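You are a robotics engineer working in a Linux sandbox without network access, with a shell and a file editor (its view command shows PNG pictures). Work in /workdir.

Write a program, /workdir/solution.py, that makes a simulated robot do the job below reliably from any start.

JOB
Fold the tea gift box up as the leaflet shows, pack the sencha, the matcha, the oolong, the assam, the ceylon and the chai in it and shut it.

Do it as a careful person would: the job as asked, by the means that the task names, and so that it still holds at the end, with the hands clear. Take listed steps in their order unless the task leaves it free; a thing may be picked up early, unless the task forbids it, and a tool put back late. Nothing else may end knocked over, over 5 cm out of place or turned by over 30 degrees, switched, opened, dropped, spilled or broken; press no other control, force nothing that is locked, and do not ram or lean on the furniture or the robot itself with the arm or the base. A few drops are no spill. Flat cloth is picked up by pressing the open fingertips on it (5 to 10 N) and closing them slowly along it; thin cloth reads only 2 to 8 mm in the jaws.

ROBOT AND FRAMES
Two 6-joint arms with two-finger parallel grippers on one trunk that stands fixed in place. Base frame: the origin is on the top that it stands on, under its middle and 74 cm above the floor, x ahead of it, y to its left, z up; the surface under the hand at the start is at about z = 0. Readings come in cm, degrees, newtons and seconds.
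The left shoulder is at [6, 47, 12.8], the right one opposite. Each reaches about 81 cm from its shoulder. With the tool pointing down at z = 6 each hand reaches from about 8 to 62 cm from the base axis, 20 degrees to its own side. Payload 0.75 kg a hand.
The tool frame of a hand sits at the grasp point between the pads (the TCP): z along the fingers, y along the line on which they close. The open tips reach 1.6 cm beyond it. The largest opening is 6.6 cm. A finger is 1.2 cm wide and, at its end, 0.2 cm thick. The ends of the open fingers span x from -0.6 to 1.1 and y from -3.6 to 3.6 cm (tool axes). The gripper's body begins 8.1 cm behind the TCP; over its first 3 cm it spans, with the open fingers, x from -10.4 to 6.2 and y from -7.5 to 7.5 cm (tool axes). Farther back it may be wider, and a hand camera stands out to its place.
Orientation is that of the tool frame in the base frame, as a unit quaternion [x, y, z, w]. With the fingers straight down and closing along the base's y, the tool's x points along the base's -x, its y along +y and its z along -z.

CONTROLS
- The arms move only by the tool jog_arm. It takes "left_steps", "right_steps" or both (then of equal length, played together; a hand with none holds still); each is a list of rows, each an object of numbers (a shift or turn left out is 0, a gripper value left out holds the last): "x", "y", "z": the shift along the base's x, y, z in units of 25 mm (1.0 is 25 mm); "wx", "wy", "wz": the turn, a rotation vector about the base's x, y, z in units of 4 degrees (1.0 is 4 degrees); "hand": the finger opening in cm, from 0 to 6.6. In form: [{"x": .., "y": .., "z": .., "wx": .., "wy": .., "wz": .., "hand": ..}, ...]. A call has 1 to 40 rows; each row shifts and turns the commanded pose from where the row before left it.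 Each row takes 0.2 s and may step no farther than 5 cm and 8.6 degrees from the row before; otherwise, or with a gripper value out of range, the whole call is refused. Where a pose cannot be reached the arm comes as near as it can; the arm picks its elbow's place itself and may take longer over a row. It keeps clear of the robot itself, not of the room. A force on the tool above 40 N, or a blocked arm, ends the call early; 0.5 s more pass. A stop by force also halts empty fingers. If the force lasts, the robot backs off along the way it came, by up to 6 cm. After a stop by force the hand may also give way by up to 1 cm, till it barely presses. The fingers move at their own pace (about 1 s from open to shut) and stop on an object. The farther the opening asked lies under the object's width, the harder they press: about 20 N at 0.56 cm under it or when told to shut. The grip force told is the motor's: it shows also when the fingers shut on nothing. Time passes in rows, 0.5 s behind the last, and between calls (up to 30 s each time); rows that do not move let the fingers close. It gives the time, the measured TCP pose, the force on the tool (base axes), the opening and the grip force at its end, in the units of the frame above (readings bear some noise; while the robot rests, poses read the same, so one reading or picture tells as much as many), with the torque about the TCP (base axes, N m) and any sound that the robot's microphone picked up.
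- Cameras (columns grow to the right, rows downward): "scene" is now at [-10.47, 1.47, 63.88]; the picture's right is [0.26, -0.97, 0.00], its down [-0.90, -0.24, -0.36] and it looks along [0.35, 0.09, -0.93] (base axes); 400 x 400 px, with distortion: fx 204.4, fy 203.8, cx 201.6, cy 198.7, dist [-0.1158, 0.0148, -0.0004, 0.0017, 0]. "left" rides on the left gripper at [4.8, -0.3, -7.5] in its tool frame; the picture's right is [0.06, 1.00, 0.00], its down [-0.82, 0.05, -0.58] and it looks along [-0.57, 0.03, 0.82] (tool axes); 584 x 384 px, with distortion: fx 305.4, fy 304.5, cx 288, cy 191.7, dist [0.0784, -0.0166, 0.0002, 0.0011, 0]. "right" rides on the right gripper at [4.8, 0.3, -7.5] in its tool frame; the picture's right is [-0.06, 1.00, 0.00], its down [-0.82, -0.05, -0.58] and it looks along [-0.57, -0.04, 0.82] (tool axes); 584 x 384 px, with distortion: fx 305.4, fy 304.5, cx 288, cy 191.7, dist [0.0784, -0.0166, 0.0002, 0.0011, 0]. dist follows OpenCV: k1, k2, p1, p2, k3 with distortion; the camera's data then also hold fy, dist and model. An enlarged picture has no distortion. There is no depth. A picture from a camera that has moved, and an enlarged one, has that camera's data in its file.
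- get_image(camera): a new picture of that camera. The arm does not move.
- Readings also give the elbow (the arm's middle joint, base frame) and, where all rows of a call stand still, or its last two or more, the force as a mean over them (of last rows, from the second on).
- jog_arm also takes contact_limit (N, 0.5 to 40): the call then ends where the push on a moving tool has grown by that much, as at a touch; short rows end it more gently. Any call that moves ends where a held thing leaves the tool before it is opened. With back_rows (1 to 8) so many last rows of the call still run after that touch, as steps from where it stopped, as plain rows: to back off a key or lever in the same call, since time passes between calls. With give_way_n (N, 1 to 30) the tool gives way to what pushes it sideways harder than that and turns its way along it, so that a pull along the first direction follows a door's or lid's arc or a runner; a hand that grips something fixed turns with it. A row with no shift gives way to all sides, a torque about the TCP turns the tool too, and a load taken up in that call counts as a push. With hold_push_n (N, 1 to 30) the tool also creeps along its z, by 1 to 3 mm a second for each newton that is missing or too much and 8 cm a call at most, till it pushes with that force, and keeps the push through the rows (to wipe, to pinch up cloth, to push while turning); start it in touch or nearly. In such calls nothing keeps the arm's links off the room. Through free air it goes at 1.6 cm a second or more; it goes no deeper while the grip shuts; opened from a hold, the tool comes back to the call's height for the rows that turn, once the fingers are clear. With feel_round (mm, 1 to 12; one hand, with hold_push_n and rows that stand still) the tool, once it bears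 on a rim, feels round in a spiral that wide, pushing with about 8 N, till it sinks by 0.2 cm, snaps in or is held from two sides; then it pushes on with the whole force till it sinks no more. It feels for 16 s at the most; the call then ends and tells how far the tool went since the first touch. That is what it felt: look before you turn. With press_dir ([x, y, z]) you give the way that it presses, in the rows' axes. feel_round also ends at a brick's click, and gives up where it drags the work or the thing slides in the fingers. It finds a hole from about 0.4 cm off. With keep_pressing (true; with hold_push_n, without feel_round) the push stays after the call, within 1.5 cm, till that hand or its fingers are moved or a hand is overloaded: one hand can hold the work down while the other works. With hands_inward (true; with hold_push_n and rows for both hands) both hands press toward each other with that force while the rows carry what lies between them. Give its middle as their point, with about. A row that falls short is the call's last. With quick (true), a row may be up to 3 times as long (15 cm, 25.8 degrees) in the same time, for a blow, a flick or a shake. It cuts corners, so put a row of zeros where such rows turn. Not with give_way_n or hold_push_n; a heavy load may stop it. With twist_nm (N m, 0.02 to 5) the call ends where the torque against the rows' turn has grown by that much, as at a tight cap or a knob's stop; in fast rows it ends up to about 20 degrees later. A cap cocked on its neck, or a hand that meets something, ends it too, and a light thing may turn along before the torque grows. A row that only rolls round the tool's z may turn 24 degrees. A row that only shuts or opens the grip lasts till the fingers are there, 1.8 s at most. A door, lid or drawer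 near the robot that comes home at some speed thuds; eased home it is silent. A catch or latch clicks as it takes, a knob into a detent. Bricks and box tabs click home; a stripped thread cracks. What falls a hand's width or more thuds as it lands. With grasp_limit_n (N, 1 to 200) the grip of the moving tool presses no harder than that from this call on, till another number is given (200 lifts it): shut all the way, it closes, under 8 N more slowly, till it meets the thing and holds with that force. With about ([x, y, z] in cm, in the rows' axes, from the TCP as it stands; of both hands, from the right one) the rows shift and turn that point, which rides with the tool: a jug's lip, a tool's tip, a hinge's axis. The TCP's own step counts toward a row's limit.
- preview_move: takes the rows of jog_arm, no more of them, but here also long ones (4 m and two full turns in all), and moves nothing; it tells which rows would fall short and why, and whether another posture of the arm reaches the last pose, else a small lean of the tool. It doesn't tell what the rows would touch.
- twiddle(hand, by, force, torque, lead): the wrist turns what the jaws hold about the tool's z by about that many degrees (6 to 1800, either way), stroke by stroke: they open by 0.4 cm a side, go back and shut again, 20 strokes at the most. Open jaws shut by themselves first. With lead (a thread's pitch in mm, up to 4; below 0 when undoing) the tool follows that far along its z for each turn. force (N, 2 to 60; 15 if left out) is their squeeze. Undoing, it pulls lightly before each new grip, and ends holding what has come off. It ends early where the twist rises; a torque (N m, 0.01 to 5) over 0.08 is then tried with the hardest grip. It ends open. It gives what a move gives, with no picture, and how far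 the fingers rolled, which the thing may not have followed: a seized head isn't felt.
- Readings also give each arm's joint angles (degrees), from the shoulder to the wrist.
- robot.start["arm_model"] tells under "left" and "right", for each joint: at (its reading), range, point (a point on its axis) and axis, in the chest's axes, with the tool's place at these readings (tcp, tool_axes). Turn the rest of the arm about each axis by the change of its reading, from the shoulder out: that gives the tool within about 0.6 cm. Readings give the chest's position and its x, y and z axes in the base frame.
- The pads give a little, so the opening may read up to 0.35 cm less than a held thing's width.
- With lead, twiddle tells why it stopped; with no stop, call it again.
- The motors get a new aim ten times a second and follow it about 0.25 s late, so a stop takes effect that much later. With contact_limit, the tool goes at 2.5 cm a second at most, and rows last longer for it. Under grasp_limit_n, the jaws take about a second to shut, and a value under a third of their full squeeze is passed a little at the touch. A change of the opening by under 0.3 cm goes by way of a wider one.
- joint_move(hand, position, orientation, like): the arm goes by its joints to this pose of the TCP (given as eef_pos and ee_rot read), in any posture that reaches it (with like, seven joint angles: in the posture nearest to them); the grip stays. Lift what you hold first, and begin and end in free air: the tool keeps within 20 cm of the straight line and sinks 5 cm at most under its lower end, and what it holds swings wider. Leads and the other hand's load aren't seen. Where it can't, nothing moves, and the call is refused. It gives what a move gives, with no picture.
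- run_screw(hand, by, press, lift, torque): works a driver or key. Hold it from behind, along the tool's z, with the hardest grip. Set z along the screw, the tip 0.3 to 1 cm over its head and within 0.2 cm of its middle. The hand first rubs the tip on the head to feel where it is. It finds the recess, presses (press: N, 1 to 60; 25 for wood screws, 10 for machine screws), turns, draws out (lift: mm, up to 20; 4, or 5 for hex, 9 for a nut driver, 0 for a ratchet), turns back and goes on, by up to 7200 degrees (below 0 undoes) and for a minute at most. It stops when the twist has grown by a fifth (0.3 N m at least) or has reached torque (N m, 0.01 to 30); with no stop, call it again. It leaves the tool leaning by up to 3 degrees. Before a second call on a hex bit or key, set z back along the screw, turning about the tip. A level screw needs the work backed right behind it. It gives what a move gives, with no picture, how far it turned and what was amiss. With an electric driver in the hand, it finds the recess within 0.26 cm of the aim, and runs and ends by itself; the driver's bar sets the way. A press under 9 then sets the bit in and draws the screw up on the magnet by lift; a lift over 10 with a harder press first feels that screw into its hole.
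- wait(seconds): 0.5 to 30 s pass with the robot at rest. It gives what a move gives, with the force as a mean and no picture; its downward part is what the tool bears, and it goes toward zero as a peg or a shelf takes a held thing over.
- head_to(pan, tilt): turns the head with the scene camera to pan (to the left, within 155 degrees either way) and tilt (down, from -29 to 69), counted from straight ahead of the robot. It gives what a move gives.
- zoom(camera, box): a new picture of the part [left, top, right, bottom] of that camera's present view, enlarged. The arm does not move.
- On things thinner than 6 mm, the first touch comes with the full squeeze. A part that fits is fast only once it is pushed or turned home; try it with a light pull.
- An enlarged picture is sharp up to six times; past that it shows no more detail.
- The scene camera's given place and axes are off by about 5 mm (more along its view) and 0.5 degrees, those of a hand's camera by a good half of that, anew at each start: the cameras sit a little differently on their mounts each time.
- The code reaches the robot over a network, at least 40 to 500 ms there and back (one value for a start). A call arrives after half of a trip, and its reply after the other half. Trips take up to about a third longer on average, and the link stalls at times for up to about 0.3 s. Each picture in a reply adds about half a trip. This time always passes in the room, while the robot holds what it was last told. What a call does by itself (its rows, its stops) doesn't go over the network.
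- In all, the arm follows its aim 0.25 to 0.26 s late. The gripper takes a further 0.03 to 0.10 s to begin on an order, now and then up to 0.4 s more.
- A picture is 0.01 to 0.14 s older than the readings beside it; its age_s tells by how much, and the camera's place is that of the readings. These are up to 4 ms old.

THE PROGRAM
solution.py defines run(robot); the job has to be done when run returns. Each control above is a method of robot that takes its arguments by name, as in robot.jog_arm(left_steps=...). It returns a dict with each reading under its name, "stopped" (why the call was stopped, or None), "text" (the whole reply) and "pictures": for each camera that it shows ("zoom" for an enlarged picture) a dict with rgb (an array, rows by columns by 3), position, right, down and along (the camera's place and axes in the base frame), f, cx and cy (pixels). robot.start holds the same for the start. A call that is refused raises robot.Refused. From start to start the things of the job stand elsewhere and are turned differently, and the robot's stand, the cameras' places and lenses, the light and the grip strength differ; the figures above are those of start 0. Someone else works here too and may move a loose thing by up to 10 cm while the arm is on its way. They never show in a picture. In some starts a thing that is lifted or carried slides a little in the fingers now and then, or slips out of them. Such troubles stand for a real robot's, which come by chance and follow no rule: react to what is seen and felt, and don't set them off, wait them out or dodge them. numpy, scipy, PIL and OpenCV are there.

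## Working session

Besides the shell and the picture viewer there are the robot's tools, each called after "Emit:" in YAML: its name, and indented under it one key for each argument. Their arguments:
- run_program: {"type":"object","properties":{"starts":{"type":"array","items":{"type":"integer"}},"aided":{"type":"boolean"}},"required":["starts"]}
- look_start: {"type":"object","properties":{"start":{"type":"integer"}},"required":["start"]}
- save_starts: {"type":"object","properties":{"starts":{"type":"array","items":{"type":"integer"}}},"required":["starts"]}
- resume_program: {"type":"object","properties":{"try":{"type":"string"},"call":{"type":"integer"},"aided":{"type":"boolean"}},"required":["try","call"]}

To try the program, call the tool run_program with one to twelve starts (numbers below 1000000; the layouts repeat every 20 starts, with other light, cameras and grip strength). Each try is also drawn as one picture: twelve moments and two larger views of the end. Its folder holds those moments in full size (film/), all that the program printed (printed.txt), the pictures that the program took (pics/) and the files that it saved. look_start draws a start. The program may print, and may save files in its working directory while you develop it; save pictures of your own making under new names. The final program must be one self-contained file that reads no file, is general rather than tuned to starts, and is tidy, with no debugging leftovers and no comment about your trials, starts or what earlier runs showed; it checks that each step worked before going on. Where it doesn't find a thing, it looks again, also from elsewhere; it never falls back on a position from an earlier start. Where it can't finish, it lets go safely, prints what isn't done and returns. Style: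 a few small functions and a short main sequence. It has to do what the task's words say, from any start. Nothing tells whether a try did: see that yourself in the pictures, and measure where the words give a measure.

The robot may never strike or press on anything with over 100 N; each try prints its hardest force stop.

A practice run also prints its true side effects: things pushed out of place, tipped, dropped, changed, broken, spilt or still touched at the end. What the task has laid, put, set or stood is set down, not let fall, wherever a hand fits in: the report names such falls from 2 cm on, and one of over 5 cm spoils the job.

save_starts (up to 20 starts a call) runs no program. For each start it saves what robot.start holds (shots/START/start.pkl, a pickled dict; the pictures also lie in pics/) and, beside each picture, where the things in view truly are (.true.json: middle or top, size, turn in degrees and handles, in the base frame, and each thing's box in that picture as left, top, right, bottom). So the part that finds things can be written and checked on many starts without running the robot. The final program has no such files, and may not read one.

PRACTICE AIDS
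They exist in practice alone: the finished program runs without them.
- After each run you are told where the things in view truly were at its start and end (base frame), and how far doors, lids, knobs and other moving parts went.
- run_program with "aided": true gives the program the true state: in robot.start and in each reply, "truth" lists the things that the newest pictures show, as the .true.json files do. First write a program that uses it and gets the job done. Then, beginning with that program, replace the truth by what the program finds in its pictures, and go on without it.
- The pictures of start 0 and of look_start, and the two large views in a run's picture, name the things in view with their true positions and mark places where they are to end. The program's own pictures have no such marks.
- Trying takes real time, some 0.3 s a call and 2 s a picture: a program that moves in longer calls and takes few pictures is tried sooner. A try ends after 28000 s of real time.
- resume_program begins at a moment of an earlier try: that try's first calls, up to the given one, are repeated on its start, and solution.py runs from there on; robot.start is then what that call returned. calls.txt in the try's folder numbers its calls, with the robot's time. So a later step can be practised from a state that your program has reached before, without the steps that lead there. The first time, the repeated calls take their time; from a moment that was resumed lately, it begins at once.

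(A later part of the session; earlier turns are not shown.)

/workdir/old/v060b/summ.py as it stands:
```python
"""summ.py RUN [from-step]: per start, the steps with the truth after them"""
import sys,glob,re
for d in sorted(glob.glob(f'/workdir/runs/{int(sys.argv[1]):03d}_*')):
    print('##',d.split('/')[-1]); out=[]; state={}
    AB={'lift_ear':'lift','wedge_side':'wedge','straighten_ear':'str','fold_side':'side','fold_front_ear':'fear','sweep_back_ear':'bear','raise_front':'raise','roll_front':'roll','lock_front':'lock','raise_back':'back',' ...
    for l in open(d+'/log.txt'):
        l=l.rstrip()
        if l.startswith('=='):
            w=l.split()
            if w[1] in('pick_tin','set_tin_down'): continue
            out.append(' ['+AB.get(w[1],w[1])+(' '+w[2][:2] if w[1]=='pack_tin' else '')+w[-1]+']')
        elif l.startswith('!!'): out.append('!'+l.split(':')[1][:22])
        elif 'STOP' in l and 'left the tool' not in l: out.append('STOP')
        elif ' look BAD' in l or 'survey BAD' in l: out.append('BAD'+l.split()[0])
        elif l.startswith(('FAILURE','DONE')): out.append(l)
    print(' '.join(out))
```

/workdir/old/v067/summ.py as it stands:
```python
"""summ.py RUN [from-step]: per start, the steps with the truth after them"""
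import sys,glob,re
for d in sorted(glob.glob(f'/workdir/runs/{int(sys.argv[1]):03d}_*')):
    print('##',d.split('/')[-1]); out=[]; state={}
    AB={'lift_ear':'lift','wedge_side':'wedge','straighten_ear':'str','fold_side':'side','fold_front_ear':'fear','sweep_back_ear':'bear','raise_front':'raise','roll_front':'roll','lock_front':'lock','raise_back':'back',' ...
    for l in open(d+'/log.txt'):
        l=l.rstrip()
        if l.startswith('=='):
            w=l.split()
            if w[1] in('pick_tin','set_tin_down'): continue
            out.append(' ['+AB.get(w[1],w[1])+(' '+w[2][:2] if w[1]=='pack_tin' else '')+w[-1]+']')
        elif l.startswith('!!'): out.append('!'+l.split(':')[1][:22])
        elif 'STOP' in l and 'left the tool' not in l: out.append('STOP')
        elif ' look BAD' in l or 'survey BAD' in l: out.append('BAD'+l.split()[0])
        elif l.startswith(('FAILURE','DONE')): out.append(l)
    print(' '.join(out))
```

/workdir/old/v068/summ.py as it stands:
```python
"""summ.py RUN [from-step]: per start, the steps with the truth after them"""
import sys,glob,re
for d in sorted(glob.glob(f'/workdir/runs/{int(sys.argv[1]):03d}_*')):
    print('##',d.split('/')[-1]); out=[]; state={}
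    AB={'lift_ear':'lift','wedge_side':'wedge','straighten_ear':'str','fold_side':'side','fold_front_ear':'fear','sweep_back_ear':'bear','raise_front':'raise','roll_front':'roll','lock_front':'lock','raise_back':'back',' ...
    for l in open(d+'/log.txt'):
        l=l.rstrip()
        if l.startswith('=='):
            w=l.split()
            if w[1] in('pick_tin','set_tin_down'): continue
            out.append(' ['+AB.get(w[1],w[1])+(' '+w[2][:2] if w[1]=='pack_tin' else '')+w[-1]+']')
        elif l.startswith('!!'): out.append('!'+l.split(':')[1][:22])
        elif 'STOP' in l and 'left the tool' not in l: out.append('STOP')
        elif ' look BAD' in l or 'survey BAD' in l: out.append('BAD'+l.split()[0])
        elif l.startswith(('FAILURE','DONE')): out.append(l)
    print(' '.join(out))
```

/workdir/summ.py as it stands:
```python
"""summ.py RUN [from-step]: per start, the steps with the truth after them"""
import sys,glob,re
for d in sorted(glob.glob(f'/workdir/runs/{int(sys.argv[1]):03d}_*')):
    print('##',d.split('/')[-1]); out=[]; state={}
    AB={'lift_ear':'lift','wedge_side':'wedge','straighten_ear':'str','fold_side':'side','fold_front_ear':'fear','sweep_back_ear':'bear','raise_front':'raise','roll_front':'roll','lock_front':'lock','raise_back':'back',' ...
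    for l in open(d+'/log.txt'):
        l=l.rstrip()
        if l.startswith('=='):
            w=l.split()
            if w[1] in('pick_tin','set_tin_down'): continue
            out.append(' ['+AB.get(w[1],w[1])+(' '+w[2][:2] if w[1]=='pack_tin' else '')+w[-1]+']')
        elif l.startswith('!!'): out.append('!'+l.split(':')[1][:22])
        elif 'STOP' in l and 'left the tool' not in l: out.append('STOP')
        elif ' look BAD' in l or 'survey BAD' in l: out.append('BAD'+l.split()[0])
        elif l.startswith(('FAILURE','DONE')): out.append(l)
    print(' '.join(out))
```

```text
truly, parts that move: tea gift box left back ear turns from 90 (shut) to 0 (open) degrees: 0 at the start, -25 to 93.6 on the way, 89.2 at the end; tea gift box left lid wing turns from 90 (shut) to 0 (open) degrees: 0 at the start, 0 to 164.6 on the way, 91.8 at the end; tea gift box left side turns from 90 (shut) to 0 (open) degrees: -0 at the start, -0 to 145.1 on the way, 89.5 at the end; tea gift box left front ear turns from 90 (shut) to 0 (open) degrees: -0 at the start, -24.7 to 115.2 on the way, 89.6 at the end; tea gift box lid turns from 90 (shut) to 0 (open) degrees: 0 at the start, -0.4 to 78.3 on the way, 78.3 at the end; tea gift box back wall turns from 90 (shut) to 0 (open) degrees: 0 at the start, -2.5 to 90.6 on the way, 85.5 at the end; tea gift box right side turns from 90 (shut) to 0 (open) degrees: -0 at the start, -0 to 142.6 on the way, 89.5 at the end; tea gift box right front ear turns from 90 (shut) to 0 (open) degrees: -0 at the start, -17.7 to 133.2 on the way, 89.6 at the end

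start 9: the program ran to its end; ended at 615 s after 296 calls; force stops 0; side effects: none; picture: runs/070_start9/film.png
truly, at the start (base frame, cm): tea gift box middle [16.4, 7.4, 0.2], turned -87.0 degrees; sencha middle [3.7, 28.0, 1.0], turned -62.0 degrees; tea gift box inside top [16.6, 7.4, 0.3], turned -87.0 degrees; matcha middle [4.8, -10.9, 1.0], turned -66.0 degrees; oolong middle [12.0, 28.9, 1.0], turned -84.0 degrees; assam middle [11.6, -16.1, 1.0], turned -84.0 degrees; ceylon middle [19.9, 25.7, 1.0], turned -79.0 degrees; chai middle [24.8, -14.8, 1.0], turned -73.0 degrees; orange t-shirt middle [41.0, 52.3, 2.2], its own corners (two of the hem, then the upper outer ends) [[38.7, 57.3, 0.3], [41.6, 51.9, 0.2], [34.8, 49.1, 0.1], [52.5, 56.7, 0.2]], the middle of its top edge [44.5, 47.8, 0.2], 22% lying open; tea gift box left lid wing middle [33.4, 17.8, 0.2], turned to 0.0 degrees (shut 90.0, open 0.0); tea gift box left back ear middle [24.6, 18.3, 0.2], turned to 0.0 degrees (shut 90.0, open 0.0); tea gift box left side middle [15.8, 17.8, 0.2], turned to -0.0 degrees (shut 90.0, open 0.0); box leaflet middle [52.5, 9.5, 13.4], turned -87.0 degrees; tea gift box lid middle [33.7, 8.4, 0.2], turned to 0.0 degrees (shut 90.0, open 0.0); tea gift box back wall middle [25.3, 7.9, 0.2], turned to 0.0 degrees (shut 90.0, open 0.0); tea gift box lid flap middle [41.6, 8.8, 0.2], turned to -0.1 degrees (shut 90.0, open 0.0)
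truly, at the end (base frame, cm): tea gift box middle [13.5, 9.4, 0.2], turned -108.0 degrees; tea gift box inside top [13.7, 9.3, 0.3], turned -108.0 degrees; tea gift box left side middle [16.0, 17.1, 2.4], turned to 89.5 degrees (shut 90.0, open 0.0); tea gift box left lid wing middle [16.3, 16.5, 2.8], turned to 92.6 degrees (shut 90.0, open 0.0); orange t-shirt middle [41.0, 52.3, 2.2], its own corners (two of the hem, then the upper outer ends) [[38.7, 57.3, 0.3], [41.6, 51.9, 0.2], [34.8, 49.1, 0.1], [52.5, 56.7, 0.2]], the middle of its top edge [44.5, 47.8, 0.2], 22% lying open; tea gift box lid middle [14.2, 9.1, 4.5], turned to 94.0 degrees (shut 90.0, open 0.0); tea gift box back wall middle [19.9, 7.3, 2.4], turned to 87.4 degrees (shut 90.0, open 0.0); tea gift box wall top middle [7.4, 11.3, 4.7], turned to 86.1 degrees (shut 90.0, open 0.0); tea gift box right back ear middle [17.8, 2.1, 2.4], turned to 90.4 degrees (shut 90.0, open 0.0); tea gift box lid flap middle [8.2, 11.0, 2.5], turned to 85.6 degrees (shut 90.0, open 0.0); tea gift box inner wall middle [7.8, 11.2, 2.5], turned to 92.9 degrees (shut 90.0, open 0.0); tea gift box front wall middle [7.1, 11.4, 2.4], turned to 89.4 degrees (shut 90.0, open 0.0); tea gift box right lid wing middle [11.6, 1.9, 2.8], turned to 92.2 degrees (shut 90.0, open 0.0); tea gift box right side middle [11.0, 1.6, 2.4], turned to 89.5 degrees (shut 90.0, open 0.0); box leaflet middle [51.5, 11.3, 13.3], turned -90.0 degrees; teal shorts middle [16.4, 70.5, 1.8], its own corners (two of the hem, then the upper outer ends) [[10.8, 71.4, 0.1], [20.5, 72.1, 0.1], [27.8, 71.3, 0.2], [20.8, 67.9, 0.1]], the middle of its top edge [28.2, 65.2, 0.6], 41% lying open
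truly, parts that move: tea gift box left lid wing turns from 90 (shut) to 0 (open) degrees: 0 at the start, 0 to 166.9 on the way, 92.6 at the end; tea gift box left back ear turns from 90 (shut) to 0 (open) degrees: 0 at the start, -32.2 to 94.3 on the way, 90.4 at the end; tea gift box left side turns from 90 (shut) to 0 (open) degrees: -0 at the start, -0 to 147.4 on the way, 89.5 at the end; tea gift box lid turns from 90 (shut) to 0 (open) degrees: 0 at the start, -0.3 to 94 on the way, 94 at the end; tea gift box back wall turns from 90 (shut) to 0 (open) degrees: 0 at the start, -1.6 to 90.6 on the way, 87.4 at the end; tea gift box lid flap turns from 90 (shut) to 0 (open) degrees: -0.1 at the start, -0.1 to 118.9 on the way, 85.6 at the end; tea gift box right side turns from 90 (shut) to 0 (open) degrees: -0 at the start, -0 to 140.7 on the way, 89.5 at the end; tea gift box right front ear turns from 90 (shut) to 0 (open) degrees: -0 at the start, -13 to 104.9 on the way, 89.6 at the end

start 10: the program ran to its end; ended at 604 s after 288 calls; force stops 0; side effects: none; picture: runs/070_start10/film.png
truly, at the start (base frame, cm): tea gift box middle [16.5, 8.0, 0.2], turned -90.0 degrees; sencha middle [5.9, 25.7, 1.0], turned -73.0 degrees; tea gift box inside top [16.7, 8.0, 0.3], turned -90.0 degrees; matcha middle [2.5, -12.1, 1.0], turned -83.0 degrees; oolong middle [15.5, 25.8, 1.0], turned -90.0 degrees; assam middle [12.7, -16.4, 1.0], turned -68.0 degrees; ceylon middle [23.2, 29.3, 1.0], turned -72.0 degrees; chai middle [19.8, -10.7, 1.0], turned -57.0 degrees; orange t-shirt middle [41.0, 52.3, 2.2], its own corners (two of the hem, then the upper outer ends) [[38.7, 57.3, 0.3], [41.6, 51.9, 0.2], [34.8, 49.1, 0.1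], [52.5, 56.7, 0.2]], the middle of its top edge [44.5, 47.8, 0.2], 22% lying open; tea gift box left lid wing middle [34.1, 17.4, 0.2], turned to 0.0 degrees (shut 90.0, open 0.0); tea gift box left back ear middle [25.4, 18.4, 0.2], turned to 0.0 degrees (shut 90.0, open 0.0); teal shorts middle [16.4, 70.5, 1.8], its own corners (two of the hem, then the upper outer ends) [[10.8, 71.4, 0.1], [20.5, 72.1, 0.1], [27.8, 71.3, 0.2], [20.8, 67.9, 0.1]], the middle of its top edge [28.2, 65.2, 0.6], 41% lying open; tea gift box left side middle [16.5, 18.4, 0.2], turned to -0.0 degrees (shut 90.0, open 0.0)
truly, at the end (base frame, cm): tea gift box middle [13.8, 9.8, 0.2], turned -106.0 degrees; tea gift box inside top [13.9, 9.7, 0.3], turned -106.0 degrees; tea gift box left side middle [16.0, 17.6, 2.4], turned to 89.7 degrees (shut 90.0, open 0.0); tea gift box left lid wing middle [16.3, 16.9, 2.8], turned to 96.4 degrees (shut 90.0, open 0.0); orange t-shirt middle [41.0, 52.3, 2.2], its own corners (two of the hem, then the upper outer ends) [[38.7, 57.3, 0.3], [41.6, 51.9, 0.2], [34.8, 49.1, 0.1], [52.5, 56.7, 0.2]], the middle of its top edge [44.5, 47.8, 0.2], 22% lying open; tea gift box lid middle [14.4, 9.6, 4.4], turned to 94.4 degrees (shut 90.0, open 0.0); tea gift box back wall middle [20.3, 8.0, 2.4], turned to 87.5 degrees (shut 90.0, open 0.0); tea gift box wall top middle [7.7, 11.5, 4.7], turned to 85.9 degrees (shut 90.0, open 0.0); tea gift box right back ear middle [18.3, 2.7, 2.4], turned to 90.8 degrees (shut 90.0, open 0.0); tea gift box lid flap middle [8.5, 11.3, 2.4], turned to 85.2 degrees (shut 90.0, open 0.0); tea gift box inner wall middle [8.0, 11.4, 2.5], turned to 93.2 degrees (shut 90.0, open 0.0); tea gift box front wall middle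 [7.3, 11.6, 2.4], turned to 89.4 degrees (shut 90.0, open 0.0); tea gift box right lid wing middle [12.2, 2.4, 2.8], turned to 95.4 degrees (shut 90.0, open 0.0); tea gift box right side middle [11.6, 1.9, 2.4], turned to 89.7 degrees (shut 90.0, open 0.0); box leaflet middle [51.7, 9.1, 13.3], turned -93.0 degrees; teal shorts middle [16.4, 70.5, 1.8], its own corners (two of the hem, then the upper outer ends) [[10.8, 71.4, 0.1], [20.5, 72.1, 0.1], [27.8, 71.3, 0.2], [20.8, 67.9, 0.1]], the middle of its top edge [28.2, 65.2, 0.6], 41% lying open
truly, parts that move: tea gift box left lid wing turns from 90 (shut) to 0 (open) degrees: 0 at the start, 0 to 172 on the way, 96.4 at the end; tea gift box left back ear turns from 90 (shut) to 0 (open) degrees: 0 at the start, -27.9 to 95 on the way, 90.7 at the end; tea gift box left side turns from 90 (shut) to 0 (open) degrees: -0 at the start, -0 to 146.7 on the way, 89.7 at the end; tea gift box right side turns from 90 (shut) to 0 (open) degrees: -0 at the start, -0 to 141.6 on the way, 89.7 at the end; tea gift box left front ear turns from 90 (shut) to 0 (open) degrees: -0 at the start, -27.9 to 115.3 on the way, 89.6 at the end; tea gift box right front ear turns from 90 (shut) to 0 (open) degrees: -0 at the start, -14.8 to 105.1 on the way, 89.6 at the end; tea gift box right back ear turns from 90 (shut) to 0 (open) degrees: 0 at the start, -14.8 to 95.6 on the way, 90.8 at the end; tea gift box front wall turns from 90 (shut) to 0 (open) degrees: -0 at the start, -0 to 90.5 on the way, 89.4 at the end

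start 11: the program ran to its end; ended at 681 s after 300 calls; force stops 0; side effects: none; picture: runs/070_start11/film.png
truly, at the start (base frame, cm): tea gift box middle [17.5, 3.8, 0.2], turned -98.0 degrees; sencha middle [7.2, 28.4, 1.0], turned -105.0 degrees; tea gift box inside top [17.6, 3.8, 0.3], turned -98.0 degrees; matcha middle [3.5, -15.3, 1.0], turned -119.0 degrees; oolong middle [13.8, 29.3, 1.0], turned -90.0 degrees; assam middle [13.1, -15.5, 1.0], turned -81.0 degrees; ceylon middle [19.6, 28.6, 1.0], turned -100.0 degrees; chai middle [21.5, -15.5, 1.0], turned -62.0 degrees; tea gift box lid middle [34.6, 1.4, 0.2], turned to 0.0 degrees (shut 90.0, open 0.0); box leaflet middle [53.3, -1.3, 13.4], turned -98.0 degrees; tea gift box right lid wing middle [33.5, -8.0, 0.2], turned to 0.0 degrees (shut 90.0, open 0.0); tea gift box lid flap middle [42.5, 0.2, 0.2], turned to -0.1 degrees (shut 90.0, open 0.0); tea gift box back wall middle [26.3, 2.6, 0.2], turned to 0.0 degrees (shut 90.0, open 0.0); tea gift box right back ear middle [24.7, -7.7, 0.2], turned to 0.0 degrees (shut 90.0, open 0.0); tea gift box left lid wing middle [36.2, 10.6, 0.2], turned to 0.0 degrees (shut 90.0, open 0.0); tea gift box left back ear middle [27.7, 12.9, 0.2], turned to 0.0 degrees (shut 90.0, open 0.0)
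truly, at the end (base frame, cm): tea gift box middle [13.2, 9.0, 0.2], turned -111.0 degrees; tea gift box inside top [13.3, 8.9, 0.3], turned -111.0 degrees; tea gift box left side middle [16.1, 16.6, 2.4], turned to 89.7 degrees (shut 90.0, open 0.0); tea gift box left lid wing middle [16.4, 15.8, 2.7], turned to 94.5 degrees (shut 90.0, open 0.0); tea gift box left front ear middle [9.2, 16.2, 2.4], turned to 89.6 degrees (shut 90.0, open 0.0); orange t-shirt middle [41.0, 52.4, 2.2], its own corners (two of the hem, then the upper outer ends) [[38.6, 57.4, 0.3], [41.6, 51.9, 0.2], [34.8, 49.1, 0.1], [52.5, 56.7, 0.2]], the middle of its top edge [44.5, 47.8, 0.2], 22% lying open; tea gift box lid middle [13.8, 8.7, 4.4], turned to 94.9 degrees (shut 90.0, open 0.0); tea gift box right back ear middle [17.1, 1.4, 2.4], turned to 90.0 degrees (shut 90.0, open 0.0); tea gift box wall top middle [7.3, 11.2, 4.7], turned to 85.9 degrees (shut 90.0, open 0.0); tea gift box back wall middle [19.5, 6.5, 2.4], turned to 87.4 degrees (shut 90.0, open 0.0); tea gift box lid flap middle [8.0, 10.9, 2.3], turned to 84.7 degrees (shut 90.0, open 0.0); tea gift box inner wall middle [7.6, 11.1, 2.5], turned to 93.1 degrees (shut 90.0, open 0.0); tea gift box front wall middle [6.9, 11.4, 2.4], turned to 89.4 degrees (shut 90.0, open 0.0); tea gift box right lid wing middle [10.9, 1.7, 2.7], turned to 95.3 degrees (shut 90.0, open 0.0); tea gift box right side middle [10.2, 1.3, 2.4], turned to 89.7 degrees (shut 90.0, open 0.0); teal shorts middle [16.3, 70.5, 1.8], its own corners (two of the hem, then the upper outer ends) [[10.8, 71.4, 0.1], [20.4, 72.1, 0.1], [27.8, 71.3, 0.2], [20.8, 67.9, 0.1]], the middle of its top edge [28.2, 65.2, 0.6], 41% lying open
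truly, parts that move: tea gift box lid turns from 90 (shut) to 0 (open) degrees: 0 at the start, -0.4 to 94.9 on the way, 94.9 at the end; tea gift box right lid wing turns from 90 (shut) to 0 (open) degrees: 0 at the start, 0 to 172 on the way, 95.3 at the end; tea gift box lid flap turns from 90 (shut) to 0 (open) degrees: -0.1 at the start, -0.1 to 115.7 on the way, 84.7 at the end; tea gift box back wall turns from 90 (shut) to 0 (open) degrees: 0 at the start, -2.5 to 90.7 on the way, 87.4 at the end; tea gift box right back ear turns from 90 (shut) to 0 (open) degrees: 0 at the start, -14.3 to 95.3 on the way, 90 at the end; tea gift box left lid wing turns from 90 (shut) to 0 (open) degrees: 0 at the start, 0 to 169.1 on the way, 94.5 at the end; tea gift box left back ear turns from 90 (shut) to 0 (open) degrees: 0 at the start, -24.7 to 94.8 on the way, 90.1 at the end; tea gift box right side turns from 90 (shut) to 0 (open) degrees: -0 at the start, -0 to 141.3 on the way, 89.7 at the end

start 13: the program ran to its end; ended at 390 s after 141 calls; force stops 0; side effects: none; picture: runs/070_start13/film.png
truly, at the start (base frame, cm): tea gift box middle [16.5, 4.8, 0.2], turned -97.0 degrees; sencha middle [5.3, 27.3, 1.0], turned -110.0 degrees; tea gift box inside top [16.6, 4.8, 0.3], turned -97.0 degrees; matcha middle [2.6, -10.8, 1.0], turned -93.0 degrees; oolong middle [12.5, 29.1, 1.0], turned -69.0 degrees; assam middle [10.7, -16.1, 1.0], turned -100.0 degrees; ceylon middle [19.4, 29.3, 1.0], turned -93.0 degrees; chai middle [24.0, -14.8, 1.0], turned -103.0 degrees; tea gift box back wall middle [25.3, 3.8, 0.2], turned to 0.0 degrees (shut 90.0, open 0.0); tea gift box lid middle [33.7, 2.7, 0.2], turned to 0.0 degrees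 (shut 90.0, open 0.0); tea gift box right lid wing middle [32.8, -6.6, 0.2], turned to 0.0 degrees (shut 90.0, open 0.0); tea gift box right back ear middle [24.0, -6.6, 0.2], turned to 0.0 degrees (shut 90.0, open 0.0); tea gift box lid flap middle [41.5, 1.8, 0.2], turned to -0.1 degrees (shut 90.0, open 0.0); tea gift box left lid wing middle [35.1, 12.0, 0.2], turned to 0.0 degrees (shut 90.0, open 0.0); tea gift box right side middle [15.2, -5.5, 0.2], turned to -0.0 degrees (shut 90.0, open 0.0); tea gift box left back ear middle [26.5, 14.1, 0.2], turned to 0.0 degrees (shut 90.0, open 0.0)
truly, at the end (base frame, cm): tea gift box middle [14.0, 16.5, 0.2], turned -108.0 degrees; sencha middle [4.7, 30.3, 1.0], turned -85.0 degrees; tea gift box inside top [14.1, 16.5, 0.3], turned -108.0 degrees; matcha middle [2.6, -10.8, 1.0], turned -93.0 degrees; oolong middle [12.5, 29.1, 1.0], turned -69.0 degrees; assam middle [10.7, -16.1, 1.0], turned -100.0 degrees; ceylon middle [19.4, 29.3, 1.0], turned -93.0 degrees; chai middle [24.0, -14.8, 1.0], turned -103.0 degrees; tea gift box left back ear middle [24.9, 21.5, 2.4], turned to 2.3 degrees (shut 90.0, open 0.0); tea gift box left side middle [16.5, 24.3, 2.4], turned to 88.9 degrees (shut 90.0, open 0.0); tea gift box left lid wing middle [33.6, 20.0, 0.2], turned to 0.4 degrees (shut 90.0, open 0.0); tea gift box back wall middle [22.5, 13.8, 0.2], turned to 0.0 degrees (shut 90.0, open 0.0); tea gift box wall top middle [7.9, 18.5, 4.7], turned to 88.3 degrees (shut 90.0, open 0.0); tea gift box inner wall middle [8.3, 18.4, 2.5], turned to 90.8 degrees (shut 90.0, open 0.0); orange t-shirt middle [41.0, 52.3, 2.2], its own corners (two of the hem, then the upper outer ends) [[38.7, 57.3, 0.3], [41.6,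 51.9, 0.2], [34.8, 49.1, 0.1], [52.5, 56.7, 0.2]], the middle of its top edge [44.5, 47.8, 0.2], 22% lying open; tea gift box front wall middle [7.6, 18.6, 2.4], turned to 89.3 degrees (shut 90.0, open 0.0)
truly, parts that move: tea gift box back wall turns from 90 (shut) to 0 (open) degrees: 0 at the start, -1.8 to 2.8 on the way, 0 at the end; tea gift box lid turns from 90 (shut) to 0 (open) degrees: 0 at the start, -1.5 to 3 on the way, 0.7 at the end; tea gift box right lid wing turns from 90 (shut) to 0 (open) degrees: 0 at the start, 0 to 9.8 on the way, 9.6 at the end; tea gift box right back ear turns from 90 (shut) to 0 (open) degrees: 0 at the start, -17.6 to 68.8 on the way, 68.8 at the end; tea gift box lid flap turns from 90 (shut) to 0 (open) degrees: -0.1 at the start, -0.1 to 0.5 on the way, 0.4 at the end; tea gift box left lid wing turns from 90 (shut) to 0 (open) degrees: 0 at the start, 0 to 0.4 on the way, 0.4 at the end; tea gift box right side turns from 90 (shut) to 0 (open) degrees: -0 at the start, -0 to 142.5 on the way, 89 at the end; tea gift box left back ear turns from 90 (shut) to 0 (open) degrees: 0 at the start, -25.8 to 144.4 on the way, 2.3 at the end

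start 14: the program ran to its end; ended at 615 s after 291 calls; force stops 0; side effects: none; picture: runs/070_start14/film.png
truly, at the start (base frame, cm): tea gift box middle [16.9, 9.9, 0.2], turned -91.0 degrees; sencha middle [2.6, 27.0, 1.0], turned -78.0 degrees; tea gift box inside top [17.1, 9.9, 0.3], turned -91.0 degrees; matcha middle [3.1, -9.6, 1.0], turned -95.0 degrees; oolong middle [12.0, 29.4, 1.0], turned -89.0 degrees; assam middle [13.9, -14.5, 1.0], turned -84.0 degrees; ceylon middle [21.6, 30.4, 1.0], turned -107.0 degrees; chai middle [22.4, -12.3, 1.0], turned -114.0 degrees; tea gift box left lid wing middle [34.6, 19.1, 0.2], turned to 0.0 degrees (shut 90.0, open 0.0); tea gift box left back ear middle [25.9, 20.2, 0.2], turned to 0.0 degrees (shut 90.0, open 0.0); orange t-shirt middle [41.0, 52.3, 2.2], its own corners (two of the hem, then the upper outer ends) [[38.7, 57.3, 0.3], [41.6, 51.9, 0.2], [34.8, 49.1, 0.1], [52.5, 56.7, 0.2]], the middle of its top edge [44.5, 47.8, 0.2], 22% lying open; tea gift box left side middle [17.0, 20.4, 0.2], turned to -0.0 degrees (shut 90.0, open 0.0); tea gift box lid middle [34.2, 9.7, 0.2], turned to 0.0 degrees (shut 90.0, open 0.0); tea gift box back wall middle [25.8, 9.8, 0.2], turned to 0.0 degrees (shut 90.0, open 0.0); box leaflet middle [53.1, 9.5, 13.4], turned -91.0 degrees; tea gift box lid flap middle [42.2, 9.7, 0.2], turned to -0.1 degrees (shut 90.0, open 0.0)
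truly, at the end (base frame, cm): tea gift box middle [12.8, 9.8, 0.2], turned -103.0 degrees; tea gift box inside top [13.0, 9.8, 0.3], turned -103.0 degrees; tea gift box left side middle [14.6, 17.8, 2.4], turned to 89.7 degrees (shut 90.0, open 0.0); tea gift box left lid wing middle [15.0, 17.2, 2.7], turned to 92.9 degrees (shut 90.0, open 0.0); orange t-shirt middle [41.0, 52.3, 2.2], its own corners (two of the hem, then the upper outer ends) [[38.7, 57.3, 0.3], [41.6, 51.9, 0.2], [34.8, 49.1, 0.1], [52.5, 56.7, 0.2]], the middle of its top edge [44.5, 47.8, 0.2], 22% lying open; tea gift box lid middle [13.5, 9.7, 4.4], turned to 94.7 degrees (shut 90.0, open 0.0); tea gift box back wall middle [19.4, 8.4, 2.4], turned to 87.4 degrees (shut 90.0, open 0.0); tea gift box right back ear middle [17.8, 3.0, 2.4], turned to 90.1 degrees (shut 90.0, open 0.0); tea gift box wall top middle [6.6, 11.2, 4.7], turned to 86.5 degrees (shut 90.0, open 0.0); tea gift box lid flap middle [7.4, 11.0, 2.4], turned to 84.9 degrees (shut 90.0, open 0.0); tea gift box inner wall middle [7.0, 11.1, 2.5], turned to 92.6 degrees (shut 90.0, open 0.0); tea gift box front wall middle [6.3, 11.3, 2.4], turned to 89.4 degrees (shut 90.0, open 0.0); tea gift box right lid wing middle [11.6, 2.3, 2.7], turned to 91.7 degrees (shut 90.0, open 0.0); tea gift box right side middle [11.1, 1.9, 2.4], turned to 89.7 degrees (shut 90.0, open 0.0); box leaflet middle [52.2, 11.6, 13.3], turned -94.0 degrees; teal shorts middle [16.4, 70.5, 1.8], its own corners (two of the hem, then the upper outer ends) [[10.8, 71.4, 0.1], [20.5, 72.1, 0.1], [27.8, 71.3, 0.2], [20.8, 67.9, 0.1]], the middle of its top edge [28.2, 65.2, 0.6], 41% lying open
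truly, parts that move: tea gift box left lid wing turns from 90 (shut) to 0 (open) degrees: 0 at the start, 0 to 166.9 on the way, 92.9 at the end; tea gift box left back ear turns from 90 (shut) to 0 (open) degrees: 0 at the start, -30.5 to 94.6 on the way, 90 at the end; tea gift box left side turns from 90 (shut) to 0 (open) degrees: -0 at the start, -0 to 147.4 on the way, 89.7 at the end; tea gift box lid turns from 90 (shut) to 0 (open) degrees: 0 at the start, -0.4 to 94.7 on the way, 94.7 at the end; tea gift box back wall turns from 90 (shut) to 0 (open) degrees: 0 at the start, -2.5 to 90.7 on the way, 87.4 at the end; tea gift box lid flap turns from 90 (shut) to 0 (open) degrees: -0.1 at the start, -0.1 to 116.7 on the way, 84.9 at the end; tea gift box right side turns from 90 (shut) to 0 (open) degrees: -0 at the start, -0 to 141.9 on the way, 89.7 at the end; tea gift box left front ear turns from 90 (shut) to 0 (open) degrees: -0 at the start, -30.5 to 114.8 on the way, 89.6 at the end

start 16: the program ran to its end; ended at 577 s after 284 calls; force stops 0; side effects: none; picture: runs/070_start16/film.png
truly, at the start (base frame, cm): tea gift box middle [17.1, 9.4, 0.2], turned -94.0 degrees; sencha middle [7.4, 27.8, 1.0], turned -94.0 degrees; tea gift box inside top [17.3, 9.3, 0.3], turned -94.0 degrees; matcha middle [3.7, -16.4, 1.0], turned -121.0 degrees; oolong middle [13.0, 26.1, 1.0], turned -92.0 degrees; assam middle [14.3, -10.9, 1.0], turned -114.0 degrees; ceylon middle [22.3, 29.2, 1.0], turned -103.0 degrees; chai middle [24.1, -11.7, 1.0], turned -109.0 degrees; tea gift box right back ear middle [25.2, -1.7, 0.2], turned to 0.0 degrees (shut 90.0, open 0.0); tea gift box right lid wing middle [33.9, -1.4, 0.2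], turned to 0.0 degrees (shut 90.0, open 0.0); tea gift box back wall middle [26.0, 8.7, 0.2], turned to 0.0 degrees (shut 90.0, open 0.0); tea gift box lid middle [34.4, 8.0, 0.2], turned to 0.0 degrees (shut 90.0, open 0.0); tea gift box right side middle [16.3, -1.0, 0.2], turned to -0.0 degrees (shut 90.0, open 0.0); tea gift box lid flap middle [42.3, 7.4, 0.2], turned to -0.1 degrees (shut 90.0, open 0.0); box leaflet middle [53.2, 6.5, 13.4], turned -94.0 degrees; tea gift box left lid wing middle [35.4, 17.3, 0.2], turned to 0.0 degrees (shut 90.0, open 0.0)
truly, at the end (base frame, cm): tea gift box middle [13.0, 10.6, 0.2], turned -103.0 degrees; tea gift box inside top [13.2, 10.5, 0.3], turned -103.0 degrees; tea gift box left side middle [14.8, 18.5, 2.4], turned to 89.6 degrees (shut 90.0, open 0.0); tea gift box left lid wing middle [15.1, 17.9, 2.8], turned to 93.3 degrees (shut 90.0, open 0.0); tea gift box left back ear middle [20.4, 14.7, 2.4], turned to 90.2 degrees (shut 90.0, open 0.0); orange t-shirt middle [41.0, 52.3, 2.2], its own corners (two of the hem, then the upper outer ends) [[38.7, 57.3, 0.3], [41.6, 51.9, 0.2], [34.8, 49.1, 0.1], [52.5, 56.7, 0.2]], the middle of its top edge [44.5, 47.8, 0.2], 22% lying open; tea gift box lid middle [13.7, 10.4, 4.5], turned to 94.2 degrees (shut 90.0, open 0.0); tea gift box back wall middle [19.6, 9.1, 2.4], turned to 87.4 degrees (shut 90.0, open 0.0); tea gift box wall top middle [6.8, 12.0, 4.7], turned to 87.0 degrees (shut 90.0, open 0.0); tea gift box right back ear middle [17.9, 3.7, 2.4], turned to 90.2 degrees (shut 90.0, open 0.0); tea gift box lid flap middle [7.6, 11.8, 2.5], turned to 85.5 degrees (shut 90.0, open 0.0); tea gift box inner wall middle [7.2, 11.9, 2.5], turned to 92.0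 degrees (shut 90.0, open 0.0); tea gift box front wall middle [6.5, 12.0, 2.4], turned to 89.3 degrees (shut 90.0, open 0.0); tea gift box right lid wing middle [11.8, 3.0, 2.8], turned to 92.9 degrees (shut 90.0, open 0.0); tea gift box right side middle [11.2, 2.6, 2.4], turned to 89.6 degrees (shut 90.0, open 0.0); teal shorts middle [16.4, 70.5, 1.8], its own corners (two of the hem, then the upper outer ends) [[10.8, 71.4, 0.1], [20.5, 72.1, 0.1], [27.8, 71.3, 0.2], [20.8, 67.9, 0.1]], the middle of its top edge [28.2, 65.2, 0.6], 41% lying open
truly, parts that move: tea gift box right back ear turns from 90 (shut) to 0 (open) degrees: 0 at the start, -20.2 to 95.2 on the way, 90.2 at the end; tea gift box right lid wing turns from 90 (shut) to 0 (open) degrees: 0 at the start, 0 to 172 on the way, 92.9 at the end; tea gift box back wall turns from 90 (shut) to 0 (open) degrees: 0 at the start, -2.4 to 90.7 on the way, 87.4 at the end; tea gift box lid turns from 90 (shut) to 0 (open) degrees: 0 at the start, -0.5 to 94.2 on the way, 94.2 at the end; tea gift box right side turns from 90 (shut) to 0 (open) degrees: -0 at the start, -0 to 143.5 on the way, 89.6 at the end; tea gift box lid flap turns from 90 (shut) to 0 (open) degrees: -0.1 at the start, -0.4 to 121.4 on the way, 85.5 at the end; tea gift box left lid wing turns from 90 (shut) to 0 (open) degrees: 0 at the start, 0 to 167.8 on the way, 93.3 at the end; tea gift box left side turns from 90 (shut) to 0 (open) degrees: -0 at the start, -0 to 145.5 on the way, 89.6 at the end

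start 17: the program ran to its end; ended at 590 s after 293 calls; force stops 0; side effects: none; picture: runs/070_start17/film.png
truly, at the start (base frame, cm): tea gift box middle [17.0, 3.1, 0.2], turned -85.0 degrees; sencha middle [6.6, 30.2, 1.0], turned -122.0 degrees; tea gift box inside top [17.2, 3.2, 0.3], turned -85.0 degrees; matcha middle [3.5, -13.8, 1.0], turned -93.0 degrees; oolong middle [15.3, 30.8, 1.0], turned -103.0 degrees; assam middle [10.5, -14.8, 1.0], turned -95.0 degrees; ceylon middle [22.1, 26.4, 1.0], turned -85.0 degrees; chai middle [19.9, -14.0, 1.0], turned -94.0 degrees; tea gift box right lid wing middle [35.3, -4.8, 0.2], turned to 0.0 degrees (shut 90.0, open 0.0); tea gift box lid middle [34.3, 4.6, 0.2], turned to 0.0 degrees (shut 90.0, open 0.0); tea gift box right back ear middle [26.7, -6.5, 0.2], turned to 0.0 degrees (shut 90.0, open 0.0); box leaflet middle [53.1, 6.1, 13.4], turned -85.0 degrees; tea gift box lid flap middle [42.2, 5.2, 0.2], turned to -0.1 degrees (shut 90.0, open 0.0); tea gift box back wall middle [25.9, 3.9, 0.2], turned to 0.0 degrees (shut 90.0, open 0.0); tea gift box left lid wing middle [33.8, 13.9, 0.2], turned to 0.0 degrees (shut 90.0, open 0.0); tea gift box right side middle [17.9, -7.2, 0.2], turned to -0.0 degrees (shut 90.0, open 0.0)
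truly, at the end (base frame, cm): tea gift box middle [13.3, 9.8, 0.2], turned -104.0 degrees; tea gift box inside top [13.4, 9.7, 0.3], turned -104.0 degrees; tea gift box left side middle [15.3, 17.7, 2.4], turned to 89.6 degrees (shut 90.0, open 0.0); tea gift box left lid wing middle [15.6, 16.9, 2.8], turned to 96.3 degrees (shut 90.0, open 0.0); orange t-shirt middle [41.0, 52.4, 2.2], its own corners (two of the hem, then the upper outer ends) [[38.6, 57.4, 0.3], [41.6, 51.9, 0.2], [34.8, 49.1, 0.1], [52.5, 56.7, 0.2]], the middle of its top edge [44.5, 47.8, 0.2], 22% lying open; tea gift box lid middle [14.0, 9.6, 4.4], turned to 94.5 degrees (shut 90.0, open 0.0); tea gift box back wall middle [19.8, 8.1, 2.4], turned to 87.4 degrees (shut 90.0, open 0.0); tea gift box wall top middle [7.1, 11.3, 4.7], turned to 84.8 degrees (shut 90.0, open 0.0); tea gift box right back ear middle [18.1, 2.8, 2.4], turned to 89.4 degrees (shut 90.0, open 0.0); tea gift box lid flap middle [7.9, 11.1, 2.4], turned to 85.2 degrees (shut 90.0, open 0.0); tea gift box inner wall middle [7.5, 11.2, 2.5], turned to 94.2 degrees (shut 90.0, open 0.0); tea gift box front wall middle [6.8, 11.4, 2.4], turned to 89.4 degrees (shut 90.0, open 0.0); tea gift box right lid wing middle [11.9, 2.3, 2.8], turned to 92.7 degrees (shut 90.0, open 0.0); tea gift box right side middle [11.3, 1.9, 2.4], turned to 89.6 degrees (shut 90.0, open 0.0); box leaflet middle [51.5, 7.8, 13.3], turned -91.0 degrees; teal shorts middle [16.3, 70.5, 1.8], its own corners (two of the hem, then the upper outer ends) [[10.8, 71.4, 0.1], [20.4, 72.1, 0.1], [27.8, 71.3, 0.2], [20.8, 67.9, 0.1]], the middle of its top edge [28.2, 65.2, 0.6], 41% lying open
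truly, parts that move: tea gift box right lid wing turns from 90 (shut) to 0 (open) degrees: 0 at the start, 0 to 172 on the way, 92.7 at the end; tea gift box lid turns from 90 (shut) to 0 (open) degrees: 0 at the start, -0.9 to 94.5 on the way, 94.5 at the end; tea gift box right back ear turns from 90 (shut) to 0 (open) degrees: 0 at the start, -22.6 to 90.9 on the way, 89.4 at the end; tea gift box lid flap turns from 90 (shut) to 0 (open) degrees: -0.1 at the start, -0.3 to 120.2 on the way, 85.2 at the end; tea gift box back wall turns from 90 (shut) to 0 (open) degrees: 0 at the start, -1.7 to 90.6 on the way, 87.4 at the end; tea gift box left lid wing turns from 90 (shut) to 0 (open) degrees: 0 at the start, 0 to 172 on the way, 96.3 at the end; tea gift box right side turns from 90 (shut) to 0 (open) degrees: -0 at the start, -0 to 144.4 on the way, 89.6 at the end; tea gift box left side turns from 90 (shut) to 0 (open) degrees: -0 at the start, -0 to 145.3 on the way, 89.6 at the end

start 18: the program ran to its end; ended at 713 s after 325 calls; force stops 1, the hardest at 48 N; side effects: none; picture: runs/070_start18/film.png
truly, at the start (base frame, cm): tea gift box middle [16.5, 8.5, 0.2], turned -96.0 degrees; sencha middle [3.8, 27.6, 1.0], turned -71.0 degrees; tea gift box inside top [16.6, 8.5, 0.3], turned -96.0 degrees; matcha middle [3.8, -13.7, 1.0], turned -103.0 degrees; oolong middle [15.2, 26.7, 1.0], turned -93.0 degrees; assam middle [14.8, -14.3, 1.0], turned -84.0 degrees; ceylon middle [21.3, 30.8, 1.0], turned -97.0 degrees; chai middle [22.7, -16.1, 1.0], turned -93.0 degrees; orange t-shirt middle [41.0, 52.3, 2.2], its own corners (two of the hem, then the upper outer ends) [[38.7, 57.3, 0.3], [41.6, 51.9, 0.2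], [34.8, 49.1, 0.1], [52.5, 56.7, 0.2]], the middle of its top edge [44.5, 47.8, 0.2], 22% lying open; tea gift box left back ear middle [26.4, 17.9, 0.2], turned to 0.0 degrees (shut 90.0, open 0.0); tea gift box left lid wing middle [35.0, 16.0, 0.2], turned to 0.0 degrees (shut 90.0, open 0.0); tea gift box left side middle [17.6, 18.9, 0.2], turned to -0.0 degrees (shut 90.0, open 0.0); teal shorts middle [16.4, 70.5, 1.8], its own corners (two of the hem, then the upper outer ends) [[10.8, 71.4, 0.1], [20.5, 72.1, 0.1], [27.8, 71.3, 0.2], [20.8, 67.9, 0.1]], the middle of its top edge [28.2, 65.2, 0.6], 41% lying open; tea gift box left front ear middle [8.4, 19.9, 0.2], turned to -0.0 degrees (shut 90.0, open 0.0)
truly, at the end (base frame, cm): tea gift box middle [12.9, 9.0, 0.2], turned -108.0 degrees; tea gift box inside top [13.0, 9.0, 0.3], turned -108.0 degrees; tea gift box left side middle [15.4, 16.8, 2.4], turned to 89.6 degrees (shut 90.0, open 0.0); tea gift box left lid wing middle [15.7, 16.2, 2.8], turned to 90.3 degrees (shut 90.0, open 0.0); orange t-shirt middle [41.0, 52.3, 2.2], its own corners (two of the hem, then the upper outer ends) [[38.7, 57.3, 0.3], [41.6, 51.9, 0.2], [34.8, 49.1, 0.1], [52.5, 56.7, 0.2]], the middle of its top edge [44.5, 47.8, 0.2], 22% lying open; tea gift box right back ear middle [17.2, 1.7, 2.4], turned to 89.4 degrees (shut 90.0, open 0.0); tea gift box lid middle [13.5, 8.8, 4.5], turned to 94.3 degrees (shut 90.0, open 0.0); tea gift box back wall middle [19.3, 6.9, 2.4], turned to 87.3 degrees (shut 90.0, open 0.0); tea gift box wall top middle [6.8, 11.0, 4.6], turned to 93.5 degrees (shut 90.0, open 0.0); tea gift box right lid wing middle [11.0, 1.7, 2.8], turned to 93.9 degrees (shut 90.0, open 0.0);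 tea gift box right side middle [10.3, 1.3, 2.4], turned to 89.6 degrees (shut 90.0, open 0.0); tea gift box lid flap middle [7.6, 10.7, 2.5], turned to 85.3 degrees (shut 90.0, open 0.0); tea gift box inner wall middle [7.2, 10.9, 2.4], turned to 85.6 degrees (shut 90.0, open 0.0); tea gift box front wall middle [6.5, 11.1, 2.4], turned to 89.4 degrees (shut 90.0, open 0.0); box leaflet middle [51.9, 7.6, 13.3], turned -100.0 degrees; teal shorts middle [16.4, 70.5, 1.8], its own corners (two of the hem, then the upper outer ends) [[10.8, 71.4, 0.1], [20.5, 72.1, 0.1], [27.8, 71.3, 0.2], [20.8, 67.9, 0.1]], the middle of its top edge [28.2, 65.2, 0.6], 41% lying open
truly, parts that move: tea gift box left back ear turns from 90 (shut) to 0 (open) degrees: 0 at the start, -33.4 to 94.7 on the way, 89.4 at the end; tea gift box left lid wing turns from 90 (shut) to 0 (open) degrees: 0 at the start, 0 to 162.3 on the way, 90.3 at the end; tea gift box left side turns from 90 (shut) to 0 (open) degrees: -0 at the start, -0 to 147.6 on the way, 89.6 at the end; tea gift box left front ear turns from 90 (shut) to 0 (open) degrees: -0 at the start, -31.4 to 114.9 on the way, 89.6 at the end; tea gift box right side turns from 90 (shut) to 0 (open) degrees: -0 at the start, -0 to 141.1 on the way, 89.6 at the end; tea gift box right front ear turns from 90 (shut) to 0 (open) degrees: -0 at the start, -13.9 to 104.7 on the way, 89.9 at the end; tea gift box right back ear turns from 90 (shut) to 0 (open) degrees: 0 at the start, -13.9 to 95 on the way, 89.4 at the end; tea gift box front wall turns from 90 (shut) to 0 (open) degrees: -0 at the start, -0 to 90.5 on the way, 89.4 at the end

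start 19: the program ran to its end; ended at 612 s after 298 calls; force stops 0; side effects: none; picture: runs/070_start19/film.png
truly, at the start (base frame, cm): tea gift box middle [17.0, 12.0, 0.2], turned -90.0 degrees; sencha middle [4.1, 28.8, 1.0], turned -78.0 degrees; tea gift box inside top [17.2, 12.0, 0.3], turned -90.0 degrees; matcha middle [4.3, -9.8, 1.0], turned -133.0 degrees; oolong middle [11.0, 30.8, 1.0], turned -69.0 degrees; assam middle [13.5, -10.3, 1.0], turned -88.0 degrees; ceylon middle [24.2, 29.9, 1.0], turned -94.0 degrees; chai middle [23.3, -10.5, 1.0], turned -100.0 degrees; tea gift box left back ear middle [25.9, 22.3, 0.2], turned to 0.0 degrees (shut 90.0, open 0.0); orange t-shirt middle [41.0, 52.3, 2.2], its own corners (two of the hem, then the upper outer ends) [[38.7, 57.3, 0.3], [41.6, 51.9, 0.2], [34.8, 49.1, 0.1], [52.5, 56.7, 0.2]], the middle of its top edge [44.5, 47.8, 0.2], 22% lying open; tea gift box left lid wing middle [34.6, 21.2, 0.2], turned to 0.0 degrees (shut 90.0, open 0.0); tea gift box left side middle [17.0, 22.4, 0.2], turned to -0.0 degrees (shut 90.0, open 0.0); tea gift box back wall middle [25.9, 11.9, 0.2], turned to 0.0 degrees (shut 90.0, open 0.0); tea gift box lid middle [34.3, 11.9, 0.2], turned to 0.0 degrees (shut 90.0, open 0.0); box leaflet middle [53.2, 11.8, 13.4], turned -90.0 degrees; tea gift box left front ear middle [7.9, 22.4, 0.2], turned to -0.0 degrees (shut 90.0, open 0.0)
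truly, at the end (base frame, cm): tea gift box middle [13.3, 11.2, 0.2], turned -108.0 degrees; tea gift box inside top [13.5, 11.1, 0.3], turned -108.0 degrees; tea gift box left side middle [15.8, 18.9, 2.4], turned to 89.7 degrees (shut 90.0, open 0.0); tea gift box left lid wing middle [16.1, 18.2, 2.6], turned to 95.5 degrees (shut 90.0, open 0.0); tea gift box left back ear middle [21.1, 14.6, 2.4], turned to 89.4 degrees (shut 90.0, open 0.0); tea gift box left front ear middle [8.9, 18.2, 2.4], turned to 89.6 degrees (shut 90.0, open 0.0); orange t-shirt middle [41.0, 52.3, 2.2], its own corners (two of the hem, then the upper outer ends) [[38.7, 57.3, 0.3], [41.6, 51.9, 0.2], [34.8, 49.1, 0.1], [52.5, 56.7, 0.2]], the middle of its top edge [44.5, 47.8, 0.2], 22% lying open; tea gift box lid middle [13.9, 11.0, 4.3], turned to 95.2 degrees (shut 90.0, open 0.0); tea gift box back wall middle [19.7, 9.1, 2.4], turned to 87.8 degrees (shut 90.0, open 0.0); tea gift box wall top middle [7.3, 13.1, 4.7], turned to 85.0 degrees (shut 90.0, open 0.0); tea gift box lid flap middle [8.0, 12.9, 2.2], turned to 84.4 degrees (shut 90.0, open 0.0); tea gift box inner wall middle [7.6, 13.0, 2.5], turned to 94.1 degrees (shut 90.0, open 0.0); tea gift box front wall middle [6.9, 13.2, 2.4], turned to 89.4 degrees (shut 90.0, open 0.0); tea gift box right back ear middle [17.6, 3.9, 2.4], turned to 89.4 degrees (shut 90.0, open 0.0); tea gift box right side middle [10.8, 3.4, 2.4], turned to 89.7 degrees (shut 90.0, open 0.0); tea gift box right lid wing middle [11.5, 3.8, 2.6], turned to 95.1 degrees (shut 90.0, open 0.0)
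truly, parts that move: tea gift box left back ear turns from 90 (shut) to 0 (open) degrees: 0 at the start, -34.4 to 94.9 on the way, 89.4 at the end; tea gift box left lid wing turns from 90 (shut) to 0 (open) degrees: 0 at the start, 0 to 172 on the way, 95.5 at the end; tea gift box left side turns from 90 (shut) to 0 (open) degrees: -0 at the start, -0 to 148.3 on the way, 89.7 at the end; tea gift box back wall turns from 90 (shut) to 0 (open) degrees: 0 at the start, -3.9 to 90.7 on the way, 87.8 at the end; tea gift box lid turns from 90 (shut) to 0 (open) degrees: 0 at the start, -0.4 to 95.3 on the way, 95.2 at the end; tea gift box left front ear turns from 90 (shut) to 0 (open) degrees: -0 at the start, -34.4 to 115.7 on the way, 89.6 at the end; tea gift box right side turns from 90 (shut) to 0 (open) degrees: -0 at the start, -0 to 144.7 on the way, 89.7 at the end; tea gift box right front ear turns from 90 (shut) to 0 (open) degrees: -0 at the start, -23.6 to 114.7 on the way, 89.6 at the end
```

```bash
cd /workdir; python3 summ.py 070 | sed -E 's/\[(wedge|str|side|seesaw|fear|raise|roll|lock|bear|back|flap|wing|tin ..)#[0-9]+\]/\1/g; s/ +/ /g' | cut -c1-420; grep -H -E "STOP|leant" runs/070_*/log.txt | grep -v "left the tool" | cut -c6-170
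```

```text
## 070_start10
 wedge [lift#11] str side seesaw side fear fear raise roll lock bear bear back flap wing wing tin se tin ma tin oo tin as tin ce tin ch [shut#255] BAD#270 [lid_is_down#285] DONE
## 070_start11
 wedge [lift#11] str side seesaw side fear fear raise roll lock bear bear back flap wing wing tin se tin ma tin oo tin as tin ce tin ch ! the tin is gone [back_off#241] [shut#264] [lid_is_down#297] DONE
## 070_start13
 wedge [lift#11] [lift#18] BAD#25 str str str side seesaw side fear fear raise roll lock bear bear bear FAILURE the right back ear panel won't fold
## 070_start14
 wedge [lift#11] str side seesaw side fear fear raise roll lock bear bear back flap wing wing tin se tin ma tin oo tin as tin ce tin ch [shut#256] [lid_is_down#288] DONE
## 070_start16
 wedge [lift#11] str side seesaw side fear fear raise roll lock bear bear back flap wing wing tin se tin ma tin oo tin as tin ce tin ch [shut#251] [lid_is_down#281] DONE
## 070_start17
 wedge [lift#11] str side seesaw side fear fear raise roll lock bear bear back flap wing wing tin se tin ma tin oo tin as tin ce tin ch [shut#257] [lid_is_down#290] DONE
## 070_start18
 wedge [lift#11] [lift#19] str side seesaw side fear fear raise roll lock bear bear back flap wing wing tin se tin ma tin oo tin as tin ce tin ch [shut#261] STOP ! a move was stopped [back_off#287] BAD#293 [shut#293] [lid_is_down#322] DONE
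## 070_start19
 wedge [lift#11] str side seesaw side fear fear raise roll lock bear bear back flap wing wing tin se tin ma tin oo tin as tin ce tin ch ! the tin is gone [back_off#241] [shut#264] [lid_is_down#295] DONE
## 070_start5
 wedge [lift#11] str side seesaw side fear fear raise roll lock bear bear back flap wing wing tin se tin ma tin oo ! the tin is out of rea [back_off#216] ! the tin is out of rea [back_off#246] ! the tin is out of rea [back_off#276] ! the tin is out of rea [back_off#306] ! the tin is out of rea [back_off#336] ! the oolong can't be p FAILURE the oolong can't be packed
## 070_start7
 wedge [lift#11] str side seesaw side fear fear raise roll lock bear bear back flap wing wing tin se tin ma tin oo tin as tin ce tin ch [shut#251] [lid_is_down#284] DONE
## 070_start8
 wedge [lift#11] str side seesaw side fear fear raise roll lock bear bear back flap wing wing tin se tin ma tin oo tin as tin ce tin ch [shut#247] STOP ! a move was stopped [back_off#273] BAD#279 [lid_is_down#279] [press_lid#282] STOP ! a move was stopped FAILURE a move was stopped
## 070_start9
 wedge [lift#11] [lift#19] BAD#32 str side seesaw side fear fear raise roll lock bear bear back flap wing wing tin se tin ma tin oo tin as tin ce tin ch [shut#263] [lid_is_down#293] DONE
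070_start18/log.txt:  STOP stopped in row 6 (left hand): the force on the tool passed its limit at 48 N (the readings are from after the stop); the commanded pose is
070_start8/log.txt:  STOP stopped in row 6 (left hand): the force on the tool passed its limit at 54 N (the readings are from after the stop); the commanded pose is 
070_start8/log.txt:  STOP stopped in row 13 (left hand): the force on the tool passed its limit at 52 N (the readings are from after the stop); the commanded pose is
```

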